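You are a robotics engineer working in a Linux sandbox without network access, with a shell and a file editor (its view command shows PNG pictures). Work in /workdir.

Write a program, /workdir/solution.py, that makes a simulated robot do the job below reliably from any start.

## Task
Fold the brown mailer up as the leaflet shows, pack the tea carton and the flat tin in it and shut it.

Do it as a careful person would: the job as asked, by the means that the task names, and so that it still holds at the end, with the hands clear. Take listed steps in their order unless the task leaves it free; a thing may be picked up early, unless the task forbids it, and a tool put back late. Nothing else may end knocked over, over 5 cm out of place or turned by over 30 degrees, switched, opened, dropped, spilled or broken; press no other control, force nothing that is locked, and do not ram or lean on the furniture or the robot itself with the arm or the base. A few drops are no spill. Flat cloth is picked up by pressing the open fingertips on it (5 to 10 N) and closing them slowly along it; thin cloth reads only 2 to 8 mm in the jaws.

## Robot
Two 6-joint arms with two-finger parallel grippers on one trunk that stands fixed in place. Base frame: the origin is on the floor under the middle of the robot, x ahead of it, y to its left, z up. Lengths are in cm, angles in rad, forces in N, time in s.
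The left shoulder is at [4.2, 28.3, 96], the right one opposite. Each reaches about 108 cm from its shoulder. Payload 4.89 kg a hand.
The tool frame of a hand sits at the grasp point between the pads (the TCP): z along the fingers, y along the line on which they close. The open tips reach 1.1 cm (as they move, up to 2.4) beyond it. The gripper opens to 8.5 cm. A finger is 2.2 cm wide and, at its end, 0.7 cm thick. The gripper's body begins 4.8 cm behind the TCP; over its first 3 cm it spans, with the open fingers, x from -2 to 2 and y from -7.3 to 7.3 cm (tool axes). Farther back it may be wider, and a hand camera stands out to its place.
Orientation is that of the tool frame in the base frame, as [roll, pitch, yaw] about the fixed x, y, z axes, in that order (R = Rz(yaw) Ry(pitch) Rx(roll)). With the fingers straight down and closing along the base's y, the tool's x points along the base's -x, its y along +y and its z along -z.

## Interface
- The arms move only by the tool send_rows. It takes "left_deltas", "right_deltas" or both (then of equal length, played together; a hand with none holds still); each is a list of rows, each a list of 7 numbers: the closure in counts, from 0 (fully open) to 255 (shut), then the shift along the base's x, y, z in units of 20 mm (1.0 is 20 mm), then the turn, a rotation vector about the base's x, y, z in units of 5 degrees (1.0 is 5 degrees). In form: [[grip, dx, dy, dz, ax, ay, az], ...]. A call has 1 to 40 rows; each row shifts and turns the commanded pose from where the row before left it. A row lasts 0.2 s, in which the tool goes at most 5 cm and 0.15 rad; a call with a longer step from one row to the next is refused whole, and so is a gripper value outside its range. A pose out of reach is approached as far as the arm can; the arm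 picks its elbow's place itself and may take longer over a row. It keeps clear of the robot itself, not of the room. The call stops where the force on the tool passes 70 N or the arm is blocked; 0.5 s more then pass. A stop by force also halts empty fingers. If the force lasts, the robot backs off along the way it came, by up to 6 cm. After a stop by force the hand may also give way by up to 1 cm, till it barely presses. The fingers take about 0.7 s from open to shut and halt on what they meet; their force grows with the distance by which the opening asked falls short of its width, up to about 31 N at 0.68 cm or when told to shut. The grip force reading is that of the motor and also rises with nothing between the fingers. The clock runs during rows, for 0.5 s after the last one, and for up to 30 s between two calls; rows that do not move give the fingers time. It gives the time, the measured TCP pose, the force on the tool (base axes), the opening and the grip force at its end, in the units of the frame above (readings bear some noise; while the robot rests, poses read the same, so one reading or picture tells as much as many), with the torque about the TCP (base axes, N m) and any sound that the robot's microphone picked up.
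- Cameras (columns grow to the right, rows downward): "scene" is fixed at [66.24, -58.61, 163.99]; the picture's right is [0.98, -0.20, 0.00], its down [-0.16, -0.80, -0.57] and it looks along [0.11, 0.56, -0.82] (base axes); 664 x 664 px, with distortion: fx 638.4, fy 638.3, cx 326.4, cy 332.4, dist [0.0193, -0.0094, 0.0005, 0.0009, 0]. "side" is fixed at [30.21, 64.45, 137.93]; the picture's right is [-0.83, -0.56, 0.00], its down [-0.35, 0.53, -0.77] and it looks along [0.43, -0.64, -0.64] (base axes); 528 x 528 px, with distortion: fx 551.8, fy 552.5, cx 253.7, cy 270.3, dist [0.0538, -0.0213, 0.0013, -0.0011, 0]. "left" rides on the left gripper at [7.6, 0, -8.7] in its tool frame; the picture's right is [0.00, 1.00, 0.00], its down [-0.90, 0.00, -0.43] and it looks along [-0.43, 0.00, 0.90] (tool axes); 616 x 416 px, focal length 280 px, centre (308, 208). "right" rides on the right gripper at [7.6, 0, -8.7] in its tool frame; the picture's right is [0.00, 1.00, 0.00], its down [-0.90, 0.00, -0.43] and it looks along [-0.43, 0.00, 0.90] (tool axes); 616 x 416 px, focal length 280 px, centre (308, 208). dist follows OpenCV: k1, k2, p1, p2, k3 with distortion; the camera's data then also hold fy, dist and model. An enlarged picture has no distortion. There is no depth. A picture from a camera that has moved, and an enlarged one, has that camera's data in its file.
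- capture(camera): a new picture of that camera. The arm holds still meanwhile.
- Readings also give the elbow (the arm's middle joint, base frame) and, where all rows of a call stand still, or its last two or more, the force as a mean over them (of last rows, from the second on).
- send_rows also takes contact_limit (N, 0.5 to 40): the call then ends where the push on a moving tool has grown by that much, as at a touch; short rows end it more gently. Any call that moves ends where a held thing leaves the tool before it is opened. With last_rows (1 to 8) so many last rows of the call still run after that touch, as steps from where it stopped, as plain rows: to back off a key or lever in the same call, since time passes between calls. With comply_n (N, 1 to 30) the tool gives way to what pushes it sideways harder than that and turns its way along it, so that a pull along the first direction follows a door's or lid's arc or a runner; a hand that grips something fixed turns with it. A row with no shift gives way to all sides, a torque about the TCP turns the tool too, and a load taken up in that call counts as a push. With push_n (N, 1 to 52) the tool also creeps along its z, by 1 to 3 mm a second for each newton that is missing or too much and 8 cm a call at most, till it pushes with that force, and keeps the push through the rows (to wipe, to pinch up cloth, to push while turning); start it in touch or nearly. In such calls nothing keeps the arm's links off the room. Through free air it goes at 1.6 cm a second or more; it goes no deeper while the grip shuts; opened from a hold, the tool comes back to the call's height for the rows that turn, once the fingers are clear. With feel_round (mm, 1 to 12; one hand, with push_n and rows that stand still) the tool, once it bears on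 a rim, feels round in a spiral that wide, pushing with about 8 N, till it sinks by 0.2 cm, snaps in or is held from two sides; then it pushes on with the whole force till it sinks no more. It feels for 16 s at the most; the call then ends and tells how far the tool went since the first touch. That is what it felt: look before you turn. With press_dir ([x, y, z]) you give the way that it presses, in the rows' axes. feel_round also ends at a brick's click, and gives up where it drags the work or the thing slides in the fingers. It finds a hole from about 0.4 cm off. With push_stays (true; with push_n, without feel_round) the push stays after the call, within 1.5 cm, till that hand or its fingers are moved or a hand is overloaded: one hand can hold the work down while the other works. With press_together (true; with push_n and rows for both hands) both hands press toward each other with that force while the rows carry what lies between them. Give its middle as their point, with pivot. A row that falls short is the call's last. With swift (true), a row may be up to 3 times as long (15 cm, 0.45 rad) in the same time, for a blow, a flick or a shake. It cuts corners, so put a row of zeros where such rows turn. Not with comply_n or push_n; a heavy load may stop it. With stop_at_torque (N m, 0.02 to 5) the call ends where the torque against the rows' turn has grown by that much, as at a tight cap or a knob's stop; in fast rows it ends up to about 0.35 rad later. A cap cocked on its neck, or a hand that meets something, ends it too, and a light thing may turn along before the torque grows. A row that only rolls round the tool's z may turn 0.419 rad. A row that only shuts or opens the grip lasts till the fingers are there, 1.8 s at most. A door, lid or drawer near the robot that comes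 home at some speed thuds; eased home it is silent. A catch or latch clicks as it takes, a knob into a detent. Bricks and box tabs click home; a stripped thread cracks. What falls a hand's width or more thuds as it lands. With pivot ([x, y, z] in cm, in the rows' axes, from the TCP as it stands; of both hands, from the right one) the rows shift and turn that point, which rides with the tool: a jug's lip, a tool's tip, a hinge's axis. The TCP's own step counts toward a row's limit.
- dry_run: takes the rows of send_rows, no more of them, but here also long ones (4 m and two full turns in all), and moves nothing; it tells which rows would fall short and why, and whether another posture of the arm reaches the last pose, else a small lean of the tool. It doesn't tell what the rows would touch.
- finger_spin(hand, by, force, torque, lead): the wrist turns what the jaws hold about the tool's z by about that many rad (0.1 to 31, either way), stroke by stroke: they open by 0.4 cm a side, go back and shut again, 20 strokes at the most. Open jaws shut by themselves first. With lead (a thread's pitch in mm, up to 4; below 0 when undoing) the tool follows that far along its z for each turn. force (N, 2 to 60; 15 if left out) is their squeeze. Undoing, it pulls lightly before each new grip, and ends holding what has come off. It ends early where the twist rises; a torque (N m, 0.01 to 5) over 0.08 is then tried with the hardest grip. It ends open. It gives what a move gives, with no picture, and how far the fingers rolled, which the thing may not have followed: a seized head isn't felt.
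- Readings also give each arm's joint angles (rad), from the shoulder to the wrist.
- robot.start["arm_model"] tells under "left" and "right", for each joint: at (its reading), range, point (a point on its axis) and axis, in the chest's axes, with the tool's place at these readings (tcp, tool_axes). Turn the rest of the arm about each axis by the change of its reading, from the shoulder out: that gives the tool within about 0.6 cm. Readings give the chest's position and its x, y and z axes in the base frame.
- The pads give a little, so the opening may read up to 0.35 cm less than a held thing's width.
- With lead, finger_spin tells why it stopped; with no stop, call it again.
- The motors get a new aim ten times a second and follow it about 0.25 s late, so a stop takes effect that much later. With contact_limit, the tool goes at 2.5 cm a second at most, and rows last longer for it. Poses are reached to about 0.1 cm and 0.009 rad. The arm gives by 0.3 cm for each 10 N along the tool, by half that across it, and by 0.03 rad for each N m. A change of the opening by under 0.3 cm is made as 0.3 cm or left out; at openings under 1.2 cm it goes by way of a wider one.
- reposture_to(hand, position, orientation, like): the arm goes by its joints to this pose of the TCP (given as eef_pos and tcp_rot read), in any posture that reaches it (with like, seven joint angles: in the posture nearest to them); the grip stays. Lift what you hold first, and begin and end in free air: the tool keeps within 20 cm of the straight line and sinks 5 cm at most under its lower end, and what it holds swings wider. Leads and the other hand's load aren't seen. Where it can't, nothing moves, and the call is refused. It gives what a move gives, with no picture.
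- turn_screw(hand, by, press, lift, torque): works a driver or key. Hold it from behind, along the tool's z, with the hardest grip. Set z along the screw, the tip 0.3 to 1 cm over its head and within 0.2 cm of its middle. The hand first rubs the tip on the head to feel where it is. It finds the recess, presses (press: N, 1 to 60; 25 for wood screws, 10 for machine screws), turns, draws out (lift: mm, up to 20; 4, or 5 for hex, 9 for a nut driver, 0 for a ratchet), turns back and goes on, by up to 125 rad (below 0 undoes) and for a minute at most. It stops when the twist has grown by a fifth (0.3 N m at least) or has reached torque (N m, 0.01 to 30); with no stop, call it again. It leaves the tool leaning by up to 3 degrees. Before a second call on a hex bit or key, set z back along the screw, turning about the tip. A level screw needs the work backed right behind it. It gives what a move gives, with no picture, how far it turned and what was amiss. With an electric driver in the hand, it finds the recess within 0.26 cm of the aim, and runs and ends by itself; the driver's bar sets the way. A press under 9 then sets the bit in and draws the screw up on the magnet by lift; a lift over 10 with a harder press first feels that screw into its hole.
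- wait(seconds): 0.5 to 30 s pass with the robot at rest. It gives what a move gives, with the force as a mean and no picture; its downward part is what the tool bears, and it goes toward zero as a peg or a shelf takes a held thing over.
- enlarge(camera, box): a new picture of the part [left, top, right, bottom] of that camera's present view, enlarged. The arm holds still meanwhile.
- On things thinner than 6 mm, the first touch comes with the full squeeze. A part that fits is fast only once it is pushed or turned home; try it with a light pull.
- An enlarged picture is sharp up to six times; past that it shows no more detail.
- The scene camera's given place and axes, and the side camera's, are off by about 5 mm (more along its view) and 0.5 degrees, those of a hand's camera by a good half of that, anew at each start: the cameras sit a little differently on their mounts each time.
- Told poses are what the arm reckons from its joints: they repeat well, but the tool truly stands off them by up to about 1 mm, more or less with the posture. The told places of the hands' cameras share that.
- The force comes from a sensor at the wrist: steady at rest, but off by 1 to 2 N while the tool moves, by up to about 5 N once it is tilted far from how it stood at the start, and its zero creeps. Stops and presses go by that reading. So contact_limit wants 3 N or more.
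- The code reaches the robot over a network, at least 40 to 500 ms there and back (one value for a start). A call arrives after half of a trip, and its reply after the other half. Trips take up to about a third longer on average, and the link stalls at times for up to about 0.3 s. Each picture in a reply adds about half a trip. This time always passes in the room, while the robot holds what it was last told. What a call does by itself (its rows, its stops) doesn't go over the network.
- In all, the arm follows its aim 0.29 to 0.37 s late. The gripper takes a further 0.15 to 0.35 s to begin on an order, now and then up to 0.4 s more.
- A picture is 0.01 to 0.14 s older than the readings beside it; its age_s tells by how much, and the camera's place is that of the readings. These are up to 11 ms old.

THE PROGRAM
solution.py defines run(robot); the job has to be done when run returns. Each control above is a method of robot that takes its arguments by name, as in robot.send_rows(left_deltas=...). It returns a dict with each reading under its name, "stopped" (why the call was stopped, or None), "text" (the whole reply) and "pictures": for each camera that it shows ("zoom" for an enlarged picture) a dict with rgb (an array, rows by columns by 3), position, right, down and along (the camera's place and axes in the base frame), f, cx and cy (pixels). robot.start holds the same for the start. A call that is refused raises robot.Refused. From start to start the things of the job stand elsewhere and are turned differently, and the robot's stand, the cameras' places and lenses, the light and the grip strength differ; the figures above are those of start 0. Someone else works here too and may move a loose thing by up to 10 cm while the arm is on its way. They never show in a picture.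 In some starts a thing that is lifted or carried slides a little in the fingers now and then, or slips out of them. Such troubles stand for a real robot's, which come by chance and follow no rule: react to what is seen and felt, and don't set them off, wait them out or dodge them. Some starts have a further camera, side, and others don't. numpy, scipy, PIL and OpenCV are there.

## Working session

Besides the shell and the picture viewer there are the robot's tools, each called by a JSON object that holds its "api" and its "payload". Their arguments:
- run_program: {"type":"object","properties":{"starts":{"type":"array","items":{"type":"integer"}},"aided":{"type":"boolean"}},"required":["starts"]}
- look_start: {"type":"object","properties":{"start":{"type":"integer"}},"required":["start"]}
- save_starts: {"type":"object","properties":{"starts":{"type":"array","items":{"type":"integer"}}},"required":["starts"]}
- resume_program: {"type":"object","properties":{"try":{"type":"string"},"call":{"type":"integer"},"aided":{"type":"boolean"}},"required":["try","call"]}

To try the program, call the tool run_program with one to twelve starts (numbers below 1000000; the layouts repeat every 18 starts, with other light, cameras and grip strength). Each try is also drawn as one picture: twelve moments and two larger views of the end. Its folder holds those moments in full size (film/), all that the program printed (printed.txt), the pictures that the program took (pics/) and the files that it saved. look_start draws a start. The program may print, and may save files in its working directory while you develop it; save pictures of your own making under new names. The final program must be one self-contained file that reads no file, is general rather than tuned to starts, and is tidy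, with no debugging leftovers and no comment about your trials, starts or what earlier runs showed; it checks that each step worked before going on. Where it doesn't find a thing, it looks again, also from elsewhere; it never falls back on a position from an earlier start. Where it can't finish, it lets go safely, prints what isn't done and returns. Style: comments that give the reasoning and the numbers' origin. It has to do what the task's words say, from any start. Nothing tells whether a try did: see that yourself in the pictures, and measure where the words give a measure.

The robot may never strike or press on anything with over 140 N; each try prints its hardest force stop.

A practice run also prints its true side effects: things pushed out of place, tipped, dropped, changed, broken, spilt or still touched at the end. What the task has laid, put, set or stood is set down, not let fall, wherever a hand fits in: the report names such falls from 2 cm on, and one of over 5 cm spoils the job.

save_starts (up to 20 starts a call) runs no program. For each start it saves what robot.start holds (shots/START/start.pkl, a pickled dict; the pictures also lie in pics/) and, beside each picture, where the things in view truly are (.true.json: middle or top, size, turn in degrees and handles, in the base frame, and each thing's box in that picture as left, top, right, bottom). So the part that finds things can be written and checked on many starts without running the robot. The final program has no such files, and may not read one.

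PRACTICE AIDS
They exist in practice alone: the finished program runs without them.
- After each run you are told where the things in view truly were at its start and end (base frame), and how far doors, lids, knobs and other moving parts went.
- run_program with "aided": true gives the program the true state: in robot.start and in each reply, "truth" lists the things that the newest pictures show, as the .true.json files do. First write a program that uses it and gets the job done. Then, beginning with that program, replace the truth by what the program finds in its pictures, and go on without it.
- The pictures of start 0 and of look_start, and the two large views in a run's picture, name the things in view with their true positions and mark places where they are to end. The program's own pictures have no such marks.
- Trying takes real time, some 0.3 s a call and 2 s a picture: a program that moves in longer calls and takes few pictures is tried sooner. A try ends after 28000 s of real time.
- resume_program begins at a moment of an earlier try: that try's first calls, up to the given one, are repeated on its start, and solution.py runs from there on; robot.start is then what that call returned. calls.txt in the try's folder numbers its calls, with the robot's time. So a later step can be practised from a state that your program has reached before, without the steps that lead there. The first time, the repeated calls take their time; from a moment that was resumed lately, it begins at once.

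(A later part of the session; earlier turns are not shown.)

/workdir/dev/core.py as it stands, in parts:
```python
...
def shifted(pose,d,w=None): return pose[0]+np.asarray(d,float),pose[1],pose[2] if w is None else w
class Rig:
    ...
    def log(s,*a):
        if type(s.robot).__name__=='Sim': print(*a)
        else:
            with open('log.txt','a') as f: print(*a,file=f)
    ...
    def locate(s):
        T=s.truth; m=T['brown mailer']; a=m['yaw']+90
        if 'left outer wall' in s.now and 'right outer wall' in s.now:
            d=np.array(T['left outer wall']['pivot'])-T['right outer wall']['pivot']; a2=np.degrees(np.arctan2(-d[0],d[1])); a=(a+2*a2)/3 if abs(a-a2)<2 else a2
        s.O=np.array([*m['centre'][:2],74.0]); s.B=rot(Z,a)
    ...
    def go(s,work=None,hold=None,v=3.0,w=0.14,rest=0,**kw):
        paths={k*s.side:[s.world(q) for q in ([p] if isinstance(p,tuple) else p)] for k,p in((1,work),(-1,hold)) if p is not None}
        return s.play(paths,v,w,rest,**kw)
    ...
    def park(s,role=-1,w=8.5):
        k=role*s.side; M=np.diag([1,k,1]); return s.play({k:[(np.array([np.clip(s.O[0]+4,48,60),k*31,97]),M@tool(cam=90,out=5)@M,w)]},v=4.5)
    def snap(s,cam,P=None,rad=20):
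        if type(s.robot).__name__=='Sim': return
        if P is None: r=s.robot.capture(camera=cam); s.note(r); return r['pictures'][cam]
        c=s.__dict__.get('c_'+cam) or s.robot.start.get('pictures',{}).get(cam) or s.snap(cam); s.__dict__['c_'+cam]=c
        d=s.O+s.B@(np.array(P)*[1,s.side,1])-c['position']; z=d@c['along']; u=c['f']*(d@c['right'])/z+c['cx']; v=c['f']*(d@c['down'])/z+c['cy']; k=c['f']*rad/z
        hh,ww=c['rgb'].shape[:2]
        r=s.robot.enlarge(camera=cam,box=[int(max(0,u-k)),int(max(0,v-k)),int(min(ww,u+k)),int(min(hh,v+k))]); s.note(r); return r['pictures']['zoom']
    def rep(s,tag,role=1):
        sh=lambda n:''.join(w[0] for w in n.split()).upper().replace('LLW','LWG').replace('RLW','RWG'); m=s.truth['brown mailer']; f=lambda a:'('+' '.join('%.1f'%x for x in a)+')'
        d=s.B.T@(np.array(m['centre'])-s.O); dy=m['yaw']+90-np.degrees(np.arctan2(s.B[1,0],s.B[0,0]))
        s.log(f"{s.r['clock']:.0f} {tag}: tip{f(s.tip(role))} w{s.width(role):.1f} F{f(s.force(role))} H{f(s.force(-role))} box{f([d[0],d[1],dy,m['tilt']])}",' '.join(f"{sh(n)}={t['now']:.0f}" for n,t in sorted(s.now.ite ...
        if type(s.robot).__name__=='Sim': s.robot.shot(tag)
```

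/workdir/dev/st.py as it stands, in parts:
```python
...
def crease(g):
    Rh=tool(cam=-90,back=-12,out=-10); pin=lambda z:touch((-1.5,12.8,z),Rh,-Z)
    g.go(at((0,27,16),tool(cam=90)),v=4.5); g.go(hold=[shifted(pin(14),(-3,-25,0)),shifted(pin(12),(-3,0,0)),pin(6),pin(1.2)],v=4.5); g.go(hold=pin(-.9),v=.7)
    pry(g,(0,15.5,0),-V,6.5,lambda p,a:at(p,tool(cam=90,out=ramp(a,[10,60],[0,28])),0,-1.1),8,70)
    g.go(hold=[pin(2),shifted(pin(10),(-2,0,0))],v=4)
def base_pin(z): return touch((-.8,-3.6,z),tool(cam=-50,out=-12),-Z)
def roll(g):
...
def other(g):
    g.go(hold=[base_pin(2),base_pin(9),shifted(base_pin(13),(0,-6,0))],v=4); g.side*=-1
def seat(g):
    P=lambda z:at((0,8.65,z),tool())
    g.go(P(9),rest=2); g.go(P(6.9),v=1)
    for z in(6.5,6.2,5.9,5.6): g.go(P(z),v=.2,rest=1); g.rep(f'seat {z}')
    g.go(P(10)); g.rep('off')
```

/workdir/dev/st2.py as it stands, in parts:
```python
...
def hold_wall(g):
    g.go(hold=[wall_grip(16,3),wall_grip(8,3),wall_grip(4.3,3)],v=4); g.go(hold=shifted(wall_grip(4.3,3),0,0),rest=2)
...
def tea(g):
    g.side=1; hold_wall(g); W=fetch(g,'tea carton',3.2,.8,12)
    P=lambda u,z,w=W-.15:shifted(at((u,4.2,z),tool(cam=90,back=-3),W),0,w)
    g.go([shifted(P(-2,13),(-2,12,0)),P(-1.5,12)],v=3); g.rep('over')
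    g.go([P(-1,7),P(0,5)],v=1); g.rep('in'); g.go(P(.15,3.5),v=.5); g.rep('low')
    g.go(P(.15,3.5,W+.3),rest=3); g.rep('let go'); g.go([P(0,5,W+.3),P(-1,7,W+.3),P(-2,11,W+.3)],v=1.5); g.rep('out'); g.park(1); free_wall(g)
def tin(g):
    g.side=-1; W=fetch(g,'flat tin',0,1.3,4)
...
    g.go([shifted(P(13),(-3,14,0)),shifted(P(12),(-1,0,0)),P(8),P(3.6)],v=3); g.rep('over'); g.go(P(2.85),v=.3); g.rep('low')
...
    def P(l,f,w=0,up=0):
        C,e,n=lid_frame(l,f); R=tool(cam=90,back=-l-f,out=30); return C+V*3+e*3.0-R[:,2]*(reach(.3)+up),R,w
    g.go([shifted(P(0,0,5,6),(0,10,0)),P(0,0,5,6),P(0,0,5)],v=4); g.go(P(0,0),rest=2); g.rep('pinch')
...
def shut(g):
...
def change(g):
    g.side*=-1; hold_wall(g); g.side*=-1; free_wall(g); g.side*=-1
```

```bash
cd /workdir/dev; cat st.py
```

```text
def swing(d,a):
    """unit vectors along a panel (hinge to edge) and out of its inner face; d points from the flat panel's edge to its hinge"""
    return -d*cos(a)+Z*sin(a), d*sin(a)+Z*cos(a)
def pry(g,H,d,r,hand,N,top):
    H=np.array(H,float)
    def P(a,r,z): return hand(H+swing(d,a)[0]*r+Z*z,a)
    g.go([P(0,r+.8,9),P(0,r+.8,.6)],v=4); f0=g.force(); g.go(P(0,r+.8,-.2),v=.5,rest=2); fz=(g.force()-f0)[2]; z=-.2+max(0,fz-.5)/30
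    k=N*.045; g.go([P(0,r+.8,z),P(0,r-k,z)],v=.6)
    for i in range(4):
        f=-(g.force()-f0)@d
        if f>N-1.5: break
        k+=min(.4,(N-f)*.05); g.go(P(0,r-k,z),v=.5)
    g.rep(f'pry fz={fz:.1f} z={z:.2f} k={k:.2f}')
    g.go([P(a,r-k,z) for a in steps(0,14,4)],v=.6)
    g.go([P(a,r-k,z) for a in steps(14,top,5)],v=1.2); g.wait(2); g.rep('   top')
    a=.55*(top-14.5); g.go([P(b,r-k,z) for b in steps(top,a,5)]+[P(a,r+1.5,z)],v=1.5); g.rep('   set')
def outline(t):
    x,y=t['size'][:2]; R=rot(Z,t['yaw'])[:2,:2]
    return np.array([(i*x/2,j*y/2) for i in(-1,0,1) for j in(-1,0,1)])@R.T+t['centre'][:2]
def place(g):
    """poses (x, y, yaw) on the way to a square place between the two goods"""
    P=np.vstack([outline(g.truth[k]) for k in('tea carton','flat tin') if k in g.truth]); a=np.array([*g.O[:2],np.degrees(np.arctan2(g.B[1,0],g.B[0,0]))])
    def gap(q):
        d=np.abs((P-q[:2])@rot(Z,q[2])[:2,:2])-[5.6,22.3]; return np.min(np.where(d.max(1)>0,np.linalg.norm(np.maximum(d,0),axis=1),d.max(1)))
    edge=a[0]-max(11.8*cos(a[2])+11.3*abs(sin(a[2])),5*cos(a[2])+22*abs(sin(a[2])))
    xs=np.arange(edge+10,a[0]+9.1); b=max((np.array([x,y,0]) for x in xs for y in np.arange(-10,10.1)),key=lambda q:min(gap(q),5)-.12*abs(q[0]-52)-.1*abs(q[1]))
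    t=np.linspace(0,1,13)[1:,None]; ways=[a+(b-a)*t**e for e in([1,1,1],[1,.5,2],[.5,.5,2],[2,.5,2],[2,.5,1],[2,1,.5])]
    return max(ways,key=lambda w:min(2,*map(gap,w)))
def stand(g):
    g.side=1 if g.B[1,0]<0 else -1; v=3.0
    Rh=tool(cam=-90,back=26,out=-32); pin=lambda z:touch((9.6,v-2,z),Rh,-Z)
    R=tool(cam=90,back=-8); w=5
    g.go(at((-12,v+8,20),R,w),shifted(pin(0),(0,-8,16)),v=4.5); g.go(hold=[pin(6),pin(1.2)],v=4); g.go(hold=pin(-.9),v=.7)
    pry(g,(5.53,v,0),U,17.33,lambda p,a:at(p+Z*.75*sin(8),R,w,0,-np.sign(R[0,1])*w/2),8,42)
    H=np.array([5.53,v,.15]); a0=g.A('back wall')+g.A('front wall')*.36; out=lambda a:ramp(a,[30,88],[0,ramp(g.O[0],[60,70],[0,20])])
    def P(a,r=17.1):
        w=ramp(a,[20,75],[8.5,2.5]); R=tool(cam=90,back=ramp(a,[15,35,70,88],[-10,-15,-15,0]))@rot(V,0); e,n=swing(U,a); R=rot(R[:,1]*np.sign(R[0,1]),-out(a))@R
        return at(H+e*r-n*.15+R[:,2]*ramp(a,[8,14],[1.8,2.5]),R,w,0,-np.sign(R[0,1])*w/2)
    g.go([shifted(P(a0,18.6),Z*2),P(a0,18.6),P(a0)],v=1.5); g.rep('under')
    g.go([P(a) for a in steps(a0,50,5)],v=1.5); g.rep('50')
    g.go([P(a) for a in steps(50,88,5)],v=1.5); g.rep('88')
    o=out(88)
    def Q(a,f,w=0,up=0):
        """base at a, front wall pinched and f from the table"""
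        R=tool(cam=90,back=f-90,out=o); e=swing(U,f)[0]
        return H+swing(U,a)[0]*11.08+e*(6.25+up)+R[:,2]*(2.4-reach(.3)),R,w
    g.go(Q(88,90,2.5),v=1); g.go(Q(88,90),rest=3); g.rep('pinch')
    g.go([Q(a,max(90,a-6)) for a in steps(90,98,4)],v=1); g.wait(4); g.rep('98')
    g.go([Q(a,90) for a in steps(98,50,5)],v=1.2); g.rep('50')
    g.go(hold=[shifted(pin(0),-Rh[:,2]*3),shifted(pin(0),-Rh[:,2]*3+(0,-6,10))],v=4); g.park()
    g.go([Q(a,90) for a in steps(50,0,5)],v=1.2); g.rep('down')
    way=[]
    for x,y,a in place(g): g.O=np.array([x,y,74.]); g.B=rot(Z,a); way.append(g.world(Q(0,90)))
    g.play({g.side:way},v=1.5); g.rep('placed')
    g.go([Q(0,f) for f in steps(90,112,4)],v=1); g.rep('112')
    pin_flap(g)
    g.go([Q(0,f) for f in steps(112,75,4)],v=1); g.go(Q(0,75,3),rest=2); g.go(Q(0,75,3,6)); g.rep('free')
def flap_pin(z): return at((0,-17.5,z),tool(cam=-90,out=-20),8.5,1.1)
def pin_flap(g):
    g.go(hold=[flap_pin(16),flap_pin(1.2)],v=4.5); g.go(hold=flap_pin(-.9),v=.7)
def swap(g):
    """the worker pins its flap, then the holder lets go and becomes the worker"""
    g.side*=-1; pin_flap(g); g.side*=-1; g.go(hold=[flap_pin(2),flap_pin(16)],v=4); g.side*=-1
def press(g,P,a,N=24,most=162):
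    f0=g.force(); g.go([P(b) for b in steps(a,148,4)],v=.6); a=148
    while a<most and (f:=np.linalg.norm(g.force()-f0))<N-4: b=min(most,a+np.clip((N-f)*.8,2,8)); g.go([P(c) for c in steps(a,b,3)],v=.4); a=b
    g.rep(f'top {a:.0f}'); g.wait(8); return a
def front(g,top=162):
    H=np.array([-5.55,2.8,.15]); R=tool(); a0=g.A('front wall')-22
    def P(a):
        e,n=swing(U,a); return at(H+e*ramp(a,[60,90,125,top],[4.6,5.7,5.7,5.0])-n*.15,R,0,-1.1)
    g.go([shifted(P(a0),Z*8),P(a0)],v=4); g.rep('front')
    g.go([P(a) for a in steps(a0,120,7)],v=1); g.rep('120')
    top=press(g,P,120)
    g.go([P(a) for a in steps(top,65,8)]+[shifted(P(65),Z*10)],v=2); g.rep('set')
def back(g,top=162):
    H=np.array([5.53,0,.15]); a0=g.A('back wall')-8; far=ramp(g.O[0],[56,64],[0,12])
    def P(a):
        R=tool(back=ramp(a,[50,80],[-far,0]),out=ramp(a,[50,80],[20,0])); e,n=swing(-U,a)
        return at(H+V*ramp(a,[60,90],[4,0])+e*22.7-n*.15+R[:,2]*ramp(a,[a0,a0+12,80],[.5,2.2,2.5]),R,0,1.1)
    g.go([shifted(P(a0),(-8,14,5)),shifted(P(a0),(-2,6,4.5)),P(a0)],v=4); g.rep('hook')
    g.go([P(a) for a in steps(a0,62,3)],v=1.2); g.rep('62')
    g.go([P(a) for a in steps(62,90,5)],v=2)
    def Q(a,r):
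        R=tool(back=ramp(r,[10,20],[20,0])); e,n=swing(-U,a); return at(H+e*r-n*.15,R,0,1.1)
    g.go([Q(a,20) for a in steps(95,138,5)],v=2); g.rep('138')
    g.go([Q(ramp(r,[6,12,20],[127,131,138]),r) for r in steps(20,5.7,2)],v=2); g.rep('down')
    press(g,lambda a:Q(a,ramp(a,[127,top],[5.7,5])),127)
    g.go([Q(127,5.7)]+[Q(ramp(r,[6,12,20],[127,125,120]),r) for r in steps(6,20,3)]+[Q(a,20) for a in steps(120,72,8)]+[shifted(Q(72,20),(0,20,0))],v=3); g.rep('set')
def ear(g,s,last=False,top=152):
    """s=1: back ear, -1: front ear"""
    name='back' if s>0 else 'front'; b=g.A(name+' wall'); e,n=swing(-s*U,b); H=np.array([s*5.54,8.74,.15])+e*1.7
    def P(a):
        d=V*cos(a)+n*sin(a); m=n*cos(a)-V*sin(a)
        R=tool(back=ramp(a,[20,100],[6,-10]),out=50) if s>0 else tool(back=ramp(a,[0,60],[-10,0]),out=ramp(a,[0,100],[20,35]))
        return touch(H+d*3.6-m*.15,R,m)
    a0=g.A(name+' ear')-25; R=P(a0)[1]
    g.go([shifted(P(a0),(0,9,12)),shifted(P(a0),(0,4,3)),P(a0)],v=4); g.rep(name+' ear')
    g.go([P(a) for a in steps(a0,90,10)],v=1.2); g.rep('90')
    g.go([P(a) for a in steps(90,top,10)],v=1.0); g.rep('top'); g.wait(3)
    g.go([P(a) for a in steps(top,65,10)]+[shifted(P(65),(0,3,2))],v=3)
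    if last:
        R=tool(back=12*s,out=50 if s>0 else 20); W=lambda a:touch(np.array([s*5.54,8.2,.15])+swing(-s*U,a)[0]*3.5-swing(-s*U,a)[1]*.15,R,-s*U)
        g.go([shifted(W(62),(0,6,1)),W(62),W(84)],v=3); g.go(W(94),v=.4); g.go(W(78),v=.4); g.rep('wall'); g.go([W(62),shifted(W(62),(0,6,3)),shifted(W(62),(0,10,10))],v=3)
    else: g.go(shifted(P(65),(0,9,12)),v=4)
    g.rep('set')
def crease(g):
    Rh=tool(cam=-90,back=-12,out=-10); pin=lambda z:touch((-1.5,12.8,z),Rh,-Z)
    g.go(at((0,27,16),tool(cam=90)),v=4.5); g.go(hold=[shifted(pin(14),(-3,-25,0)),shifted(pin(12),(-3,0,0)),pin(6),pin(1.2)],v=4.5); g.go(hold=pin(-.9),v=.7)
    pry(g,(0,15.5,0),-V,6.5,lambda p,a:at(p,tool(cam=90,out=ramp(a,[10,60],[0,28])),0,-1.1),8,70)
    g.go(hold=[pin(2),shifted(pin(10),(-2,0,0))],v=4)
def base_pin(z): return touch((-.8,-3.6,z),tool(cam=-50,out=-12),-Z)
def roll(g):
    g.go(hold=[shifted(base_pin(11),(-1.5,0,0)),base_pin(6),base_pin(1.2)],v=4); g.go(hold=base_pin(-.9),v=.7)
    b0=g.A('inner wall')+g.A('wall top'); u=-.5
    def spot(a,b,r,t=14):
        e,n=swing(-V,a+b); return np.array([u,9.09,.15])+swing(-V,a)[0]*6.28+swing(-V,a+t)[0]*.69+e*r-n*.15
    def P(a,b,r,w):
        R=tool(out=ramp(a,[5,30],[28,40])); return at(spot(a,b,r,.7*b),R,w,0,-w/2-.75)
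    R=tool(out=28); st=at(spot(0,b0,5.95,.7*b0)+R[:,2]*1.7,R,0,0,-1.35)
    g.go([shifted(st,(0,2,7)),shifted(st,(0,1.5,0)),st],v=3); g.rep('under')
    g.go([P(a,ramp(a,[0,15,80],[b0+10,60,68]),ramp(a,[4,20],[5.0,4.4]),ramp(a,[25,55],[0,5.5])) for a in steps(0,75,6)],v=1.2); g.rep('75')
    def S(b,a=90):
        p=spot(a,b,ramp(b,[62,90,130,160],[4.2,3.9,3.9,5.0]),ramp(b,[62,100,130],[45,75,97])); e,n=swing(-V,a); q=np.array([u,9.09,.15])+e*ramp(b,[62,100,130,160],[5.2,4.7,3.6,1.45])-n*.15; d=q-p
        w=np.linalg.norm(d); return at(q,tool(out=np.degrees(np.arctan2(-d[2],d[1]))),w,0,w/2)
    g.go([S(64,a) for a in(83,87,91)],v=.6); g.rep('91')
    for b0,b1 in((64,90),(90,110),(110,135),(135,160)): g.go([S(b,91) for b in steps(b0,b1,5)],v=.5); g.rep(str(b1))
    tabs(g,u)
def tabs(g,u=-.5,up=.3):
    def T(w,z,shut=False): p=at((u,9.2,z),tool(),w,0,w/2); return shifted(p,0,0) if shut else p
    w0=g.w[g.side]
    for w in steps(w0,1.3,.4): g.go(T(w,1.6+up*(w0-w)/(w0-1.3)),rest=1); g.rep(f'w {w:.1f}')
    g.go(T(1.0,1.6+up,1),rest=3); g.rep('shut')
    g.go(T(1.0,1.6-.3,1),v=.3); g.rep('pushed')
    g.go(T(1.0,1.6,1),v=.3)
    g.go(shifted(T(1.0,1.6),0,3),rest=3); g.rep('opened'); g.go(shifted(T(1.0,10),0,3)); g.rep('free')
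def other(g):
    g.go(hold=[base_pin(2),base_pin(9),shifted(base_pin(13),(0,-6,0))],v=4); g.side*=-1
def seat(g):
    P=lambda z:at((0,8.65,z),tool())
    g.go(P(9),rest=2); g.go(P(6.9),v=1)
    for z in(6.5,6.2,5.9,5.6): g.go(P(z),v=.2,rest=1); g.rep(f'seat {z}')
    g.go(P(10)); g.rep('off')
```

```bash
cd /workdir/dev; cat st2.py; cat m1.py; cat m2.py; cat go.py
```

```text
def wall_grip(z,w): return at((-5.55,-5.5-(z-4.3)*.36,z),tool(cam=-90,out=-20),w)
def hold_wall(g):
    g.go(hold=[wall_grip(16,3),wall_grip(8,3),wall_grip(4.3,3)],v=4); g.go(hold=shifted(wall_grip(4.3,3),0,0),rest=2)
def free_wall(g):
    g.go(hold=wall_grip(4.3,3),rest=2); g.go(hold=[wall_grip(8,3),wall_grip(18,3)],v=4)
def fetch(g,name,along,depth,lean):
    """picks the thing up across its width; along: grip point from its middle toward the camera"""
    t=g.truth[name]; L,W,T=t['size']; M=np.diag([1,g.side,1]); c=M@g.B.T@(np.array(t['centre'])-g.O); e=M@g.B.T@rot(Z,t['yaw'])@U
    if e@(-.5,.87,0)<0: e=-e
    R=np.array([e,np.cross(-Z,e),-Z]).T; R=R@rot(V,-lean); P=lambda z,w:at(np.array([*(c+e*along)[:2],z]),R,w)
    g.go([P(14,W+2.4)],v=4.5); g.go([shifted(P(T-depth,W),Z*4,W+2.4),shifted(P(T-depth,W),0,W+2.4)],v=3)
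    g.go(shifted(P(T-depth,W),0,W+.4),rest=1); g.go(shifted(P(T-depth,W),0,W-.15),rest=3); g.rep('grip %.1f'%g.r[HAND[g.side]+'_finger_force'])
    g.go([shifted(P(T-depth,W),Z*2,W-.15),shifted(P(T-depth,W),Z*11,W-.15)],v=3); g.rep('lifted'); return W
def tea(g):
    g.side=1; hold_wall(g); W=fetch(g,'tea carton',3.2,.8,12)
    P=lambda u,z,w=W-.15:shifted(at((u,4.2,z),tool(cam=90,back=-3),W),0,w)
    g.go([shifted(P(-2,13),(-2,12,0)),P(-1.5,12)],v=3); g.rep('over')
    g.go([P(-1,7),P(0,5)],v=1); g.rep('in'); g.go(P(.15,3.5),v=.5); g.rep('low')
    g.go(P(.15,3.5,W+.3),rest=3); g.rep('let go'); g.go([P(0,5,W+.3),P(-1,7,W+.3),P(-2,11,W+.3)],v=1.5); g.rep('out'); g.park(1); free_wall(g)
def tin(g):
    g.side=-1; W=fetch(g,'flat tin',0,1.3,4)
    P=lambda z,w=W-.15:shifted(at((.3,.0-.8,z),tool(back=-4),W),0,w)
    g.go([shifted(P(13),(-3,14,0)),shifted(P(12),(-1,0,0)),P(8),P(3.6)],v=3); g.rep('over'); g.go(P(2.85),v=.3); g.rep('low')
    g.go(P(2.85,W+1.2),rest=2); g.go([P(8,W+1.2),shifted(P(13,W+1.2),(-2,0,0))],v=3); g.rep('out'); g.park(1)
def wing(g,top=160):
    H=np.array([5.53,7.95,6.46+5.6]); R=tool(cam=90,out=48); sy=-np.sign(R[0,1])
    def P(a,gap=0):
        d=V*cos(a)-U*sin(a); m=-U*cos(a)-V*sin(a); k=.75*(a<90)
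        q=H+d*(3.6+k)-m*.15+U*(k-ramp(a,[0,20,60,90],[0,.8,.5,0])); w=max(0,5.68+gap+ramp(a,[0,40,95,115],[0,1.2,1.2,0])-q[0])
        return at(q,R,w,-1.1,sy*w/2)
    g.go([shifted(P(0),(-4,14,6)),shifted(P(0),(3,8,3)),shifted(P(0),(3,0,0))],v=4); g.rep('wing')
    g.go([P(a) for a in steps(0,88,11)],v=1.2); g.rep('88')
    g.go([P(a) for a in steps(88,130,11)],v=1.0); g.rep('130')
    g.go([P(a) for a in steps(130,top,9)],v=.6,rest=1); g.rep('top'); g.wait(3)
    g.go([P(a,.6) for a in steps(top,91,12)]+[shifted(P(91,.6),(0,4,1)),shifted(P(91,.6),(0,9,5))],v=3); g.rep('set')
def lid_frame(l,f):
    """crease between lid and flap, the flap's direction and its outer normal; lid l forward of upright, flap f"""
    return np.array([5.53,0,6.46])+10.76*(Z*cos(l)-U*sin(l)),Z*cos(l+f)-U*sin(l+f),U*cos(l+f)+Z*sin(l+f)
def tuck(g,top=72):
    def P(l,f,w=0,up=0):
        C,e,n=lid_frame(l,f); R=tool(cam=90,back=-l-f,out=30); return C+V*3+e*3.0-R[:,2]*(reach(.3)+up),R,w
    g.go([shifted(P(0,0,5,6),(0,10,0)),P(0,0,5,6),P(0,0,5)],v=4); g.go(P(0,0),rest=2); g.rep('pinch')
    g.go([P(ramp(f,[0,40],[0,-3]),f) for f in steps(0,top,6)],v=1); g.rep('top'); g.wait(2)
    g.go([P(ramp(f,[38,top],[0,-3]),f) for f in steps(top,38,6)],v=1.5); g.go(P(0,38,3),rest=2); g.go(P(0,38,3,6),v=3); g.rep('set')
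def back_stop(d=0,z=0): return touch((5.68+d,.6,4.8+z),rot(Z,46)@tool(cam=-90,out=-48),-U)
def astride(A,B,out=10):
    """front fingertip at A, rear one at B"""
    d=B-A; w=np.linalg.norm(d); R=tool(cam=90,back=-np.degrees(np.arctan2(d[2],d[0])),out=out); return at((A+B)/2+Z*1.1*sin(out),R,w)
def lid_spot(l,s): return np.array([5.53,0,6.46])+(10.76-s)*(Z*cos(l)-U*sin(l))+.15*(U*cos(l)+Z*sin(l))
def shut(g):
    def P(t):
        l=ramp(t,[38,89,160,183],[0,15,47,70]); C,e,n=lid_frame(l,t-l); k=.75*(t<90)
        A=C+e*(3.3+k)+n*.15+U*k+(U*sin(l)-Z*cos(l))*ramp(t,[60,120],[0,.3]); j=ramp(t,[105,140],[0,1])
        return astride(A,(1-j)*(A+U*5.8)+j*lid_spot(l,ramp(t,[135,183],[2.8,3.8])))
    free_wall(g); g.go(hold=[shifted(back_stop(0,8),(0,-20,0)),shifted(back_stop(3,4),(0,-12,0)),back_stop(3,1),back_stop(.8)],v=4); g.go(hold=back_stop(),v=.6)
    g.go([shifted(P(38),(-2,4,5)),shifted(P(38),(0,0,4)),shifted(P(38),(0,0,1))],v=3); g.rep('over')
    for a,b in((38,65),(65,89),(89,120),(120,145),(145,162),(162,172),(172,181)): g.go([P(t) for t in steps(a,b,5)],v=.8); g.rep(str(b))
    L=lambda l:astride(lid_spot(l,3.8)-U*5.8,lid_spot(l,3.8))
    g.go(L(70),v=.8); g.rep('off'); g.go([L(l) for l in steps(70,88,4)],v=.6); g.rep('88')
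    for l in(90,92,94,96): g.go(L(l),v=.3); g.rep(str(l))
    g.go(shifted(L(90),Z*8),v=2); g.rep('end')
def change(g):
    g.side*=-1; hold_wall(g); g.side*=-1; free_wall(g); g.side*=-1
def run(robot):
    g=Rig(robot)
    stand(g); g.locate(); front(g); swap(g); g.locate(); back(g); g.locate(); ear(g,1); ear(g,-1); swap(g); g.locate(); ear(g,1,1); ear(g,-1,1)
    g.go(hold=flap_pin(14)); g.locate(); g.snap('scene',(0,0,4),22); crease(g); g.locate(); roll(g); g.snap('scene',(0,0,4),22)
def run(robot):
    g=Rig(robot); g.side=-1
    sr=robot.send_rows
    def send(**k):
        r=sr(**k); g.log('   RAW',[l for l in r['text'].split('\n') if not l.startswith(('left','right','chest'))],[x for x in r if not x.startswith(('left','right','chest'))]); return r
    robot.send_rows=send
    roll(g); g.locate()
    g.go(hold=[base_pin(2),base_pin(9)]); g.go(hold=at((0,-1,9),tool(cam=-90,out=-20),8.5)); 
    g.snap('left'); g.robot.enlarge(camera='left',box=[200,100,420,260])
    seat(g); g.snap('left'); g.robot.enlarge(camera='left',box=[200,100,420,260])
"""python go.py stagesfile 'code' [from=state] [to=state] [n=11] [view=az,el,rad;...] key=value..."""
import sys,os; from sim import *
import sim
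a=dict(x.split('=',1) for x in sys.argv[3:]); G={}
for f in ['core.py']+sys.argv[1].split(','): exec(compile(open(f).read(),f,'exec'),G)
views=[eval(v) for v in a.pop('view','-40,25,18').split(';')]; fr=a.pop('from',None); to=a.pop('to',None); out=a.pop('out','a'); cols=int(a.pop('cols',5)); con=a.pop('con',None); ang=a.pop('ang',None); px=int(a.pop('px',330)); every=float(a.pop('every',0))
s=Sim(**{k:eval(v) for k,v in a.items()}); ims=[]
if fr: s.load(open(f'out/{fr}.st','rb').read())
if ang:
    for k,(now,hi) in eval(ang).items():
        for i,n in enumerate(s.names):
            if n.endswith(k): s.d.qpos[s.qa[i]]=np.radians(now); s.hi[i]=max(hi,14.5); s.lo[i]=now
    s.crease(); s.run(50); am=s.start['arm_model']; s.start=s.reply(); s.start['arm_model']=am
pr=lambda c:c and print('     ',str(c).replace("'",''))
def shot(tag):
    if con: pr({k:v for k,v in s.contacts(.3).items() if not k.startswith('world') and (con=='2' or not(k.endswith('p-left_inner_wall') or k.endswith('p-right_inner_wall')))})
    if not every: ims.extend(s.draw(*v,n=px,label=tag) for v in views)
last=[s.d.time]
def watch(s):
    if s.d.time-last[0]>every: last[0]=s.d.time; ims.extend(s.draw(*v,n=px,label='%.1f'%s.d.time) for v in views)
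if every: s.watch=watch
REC=[]; pend=[]; _play=G['Rig'].play
def play(g,paths,*x,**k):
    s0=1 if s.lay['yaw']<0 else -1; M=np.diag([1,s0,1])
    for i in range(max(map(len,paths.values()))): pend.append({h*s0:(M@g.B.T@(p[min(i,len(p)-1)][0]-g.O),M@g.B.T@p[min(i,len(p)-1)][1]@M,p[min(i,len(p)-1)][2]) for h,p in paths.items()})
    return _play(g,paths,*x,**k)
G['Rig'].play=play; _shot=shot
def shot(tag): REC.extend((tag.strip()[:12],p) for p in pend); pend.clear(); _shot(tag)
s.shot=shot; G['g']=G['Rig'](s); G['sim']=s; t=time.time()
try: exec(sys.argv[2],G)
finally:
    if ims: sheet(ims,f'out/{out}.png',cols)
print('real %.0f s, sim %.0f s, max force %.0f'%(time.time()-t,s.d.time,s.maxf))
if to: open(f'out/{to}.st','wb').write(s.save()); pickle.dump(REC+[('end',p) for p in pend],open(f'out/{to}.path','wb'))
```

```bash
cd /workdir/dev; cat > m3.py <<'E'
def run(robot):
    g=Rig(robot); g.side=-1
    _note=g.note
    def note(r):
        if r.get('heard'): g.log('   HEARD',r['heard'])
        _note(r)
    g.note=note
    roll(g); seat(g); g.locate(); other(g); crease(g); g.locate(); roll(g); seat(g)
    g.go(hold=[base_pin(2),base_pin(14)]); g.park(1); g.park(-1); g.tray=1; g.snap('scene',(0,0,4),22); g.locate(); g.rep('tray')
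    tea(g); g.snap('scene',(0,0,4),22); g.locate(); tin(g); g.snap('scene',(0,0,4),22); g.rep('packed')
    g.tray=2; g.side=-1; g.locate(); hold_wall(g); wing(g); change(g); wing(g); tuck(g); g.snap('scene',(0,0,4),22); shut(g)
    g.go(hold=[back_stop(3,1),shifted(back_stop(3,4),(0,-12,8))]); g.park(1); g.park(-1); g.snap('scene',(0,0,4),18); g.rep('final')
E
cat core.py st.py st2.py m3.py > ../solution.py; ls ../runs; tail -5 ../runs/016_start12/calls.txt; sed -n 88,95p ../runs/016_start12/calls.txt
```

```text
002_start0
003_start0
004_start0
005_start6
006_start6
007_start11
008_start11
009_start11
010_start11
011_start11
011_start3
012_start11
012_start3
013_start1
013_start11
013_start15
013_start4
013_start6
013_start8
014_start1
014_start10
014_start14
014_start4
014_start6
014_start8
015_start0
015_start11
015_start12
015_start2
016_start0
016_start12
017_start12
018_start12
105 292.8 s send_rows
106 294.4 s send_rows
107 297.4 s send_rows
108 299.0 s send_rows
109 299.3 s enlarge
88 250.8 s send_rows
89 254.1 s send_rows
90 256.9 s wait
91 259.9 s send_rows
92 261.6 s send_rows
93 264.6 s send_rows
94 266.1 s send_rows
95 270.2 s send_rows
```

{"api": "resume_program", "payload": {"try": "016_start12", "call": 92, "aided": true}}

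```text
start 12: the program ran to its end; ended at 569 s after 146 calls; force stops 0; side effects: none; picture: runs/019_start12/film.png
truly, at the start (base frame, cm): brown mailer middle [34.8, 2.5, 74.1], turned -75.0 degrees; tea carton middle [39.2, 34.6, 75.0], turned -67.0 degrees; brown mailer inside top [35.2, 2.6, 74.3], turned -75.0 degrees; flat tin middle [36.4, -29.6, 74.9], turned -66.0 degrees; brown mailer right back ear middle [45.9, -6.2, 74.1], turned to 0.0 degrees (shut 90.0, open 0.0); brown mailer right inner wall middle [39.7, -16.1, 74.1], turned to 0.0 degrees (shut 90.0, open 0.0); brown mailer right lid wing middle [54.1, -3.1, 74.1], turned to 0.0 degrees (shut 90.0, open 0.0); brown mailer right wall top middle [38.8, -12.7, 74.1], turned to 0.0 degrees (shut 90.0, open 0.0); brown mailer left lid wing middle [48.9, 16.8, 74.1], turned to 0.0 degrees (shut 90.0, open 0.0); brown mailer right outer wall middle [37.9, -9.4, 74.1], turned to -0.0 degrees (shut 90.0, open 0.0); mailer leaflet middle [75.4, 1.7, 87.3], turned -81.0 degrees; brown mailer tuck flap middle [59.4, 9.0, 74.1], turned to -0.0 degrees (shut 90.0, open 0.0); brown mailer lid middle [51.5, 6.9, 74.1], turned to -0.0 degrees (shut 90.0, open 0.0); brown mailer back wall middle [43.2, 4.7, 74.1], turned to -0.0 degrees (shut 90.0, open 0.0); brown mailer right front ear middle [29.4, -10.5, 74.1], turned to -0.0 degrees (shut 90.0, open 0.0); brown mailer left back ear middle [40.2, 15.5, 74.1], turned to 0.0 degrees (shut 90.0, open 0.0)
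truly, at the end (base frame, cm): brown mailer middle [43.6, 1.9, 74.1], turned -90.0 degrees; tea carton middle [43.9, 3.3, 75.3], turned -89.0 degrees; brown mailer inside top [44.0, 1.9, 74.3], turned -90.0 degrees; flat tin middle [44.0, 2.8, 77.2], turned -180.0 degrees; brown mailer left wall top middle [43.6, 10.7, 80.5], turned to 89.8 degrees (shut 90.0, open 0.0); brown mailer left outer wall middle [43.6, 11.0, 77.3], turned to 89.6 degrees (shut 90.0, open 0.0); brown mailer left back ear middle [46.7, 10.7, 77.1], turned to 89.5 degrees (shut 90.0, open 0.0); brown mailer left inner wall middle [43.6, 10.3, 77.4], turned to 89.5 degrees (shut 90.0, open 0.0); brown mailer left lid wing middle [43.8, 9.7, 77.9], turned to 94.5 degrees (shut 90.0, open 0.0); brown mailer left front ear middle [40.5, 10.7, 77.2], turned to 89.5 degrees (shut 90.0, open 0.0); brown mailer right wall top middle [43.6, -6.8, 80.5], turned to 88.9 degrees (shut 90.0, open 0.0); brown mailer right outer wall middle [43.6, -7.2, 77.3], turned to 89.6 degrees (shut 90.0, open 0.0); brown mailer right back ear middle [46.6, -6.8, 77.1], turned to 89.5 degrees (shut 90.0, open 0.0); brown mailer right inner wall middle [43.6, -6.5, 77.4], turned to 90.4 degrees (shut 90.0, open 0.0); brown mailer right lid wing middle [43.7, -5.9, 77.9], turned to 92.1 degrees (shut 90.0, open 0.0); brown mailer right front ear middle [40.5, -6.8, 77.2], turned to 89.5 degrees (shut 90.0, open 0.0)
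truly, parts that move: brown mailer right back ear turns from 90 (shut) to 0 (open) degrees: 0 at the start, 0 to 90 on the way, 89.5 at the end; brown mailer right inner wall turns from 90 (shut) to 0 (open) degrees: 0 at the start, 0 to 109.6 on the way, 90.4 at the end; brown mailer right lid wing turns from 90 (shut) to 0 (open) degrees: 0 at the start, 0 to 159.3 on the way, 92.1 at the end; brown mailer right wall top turns from 90 (shut) to 0 (open) degrees: 0 at the start, 0 to 99.7 on the way, 88.9 at the end; brown mailer left lid wing turns from 90 (shut) to 0 (open) degrees: 0 at the start, 0 to 162.7 on the way, 94.5 at the end; brown mailer right outer wall turns from 90 (shut) to 0 (open) degrees: -0 at the start, -0 to 90.4 on the way, 89.6 at the end; brown mailer tuck flap turns from 90 (shut) to 0 (open) degrees: -0 at the start, -0 to 112.6 on the way, 88.2 at the end; brown mailer lid turns from 90 (shut) to 0 (open) degrees: -0 at the start, -3.7 to 91.4 on the way, 91.4 at the end
```

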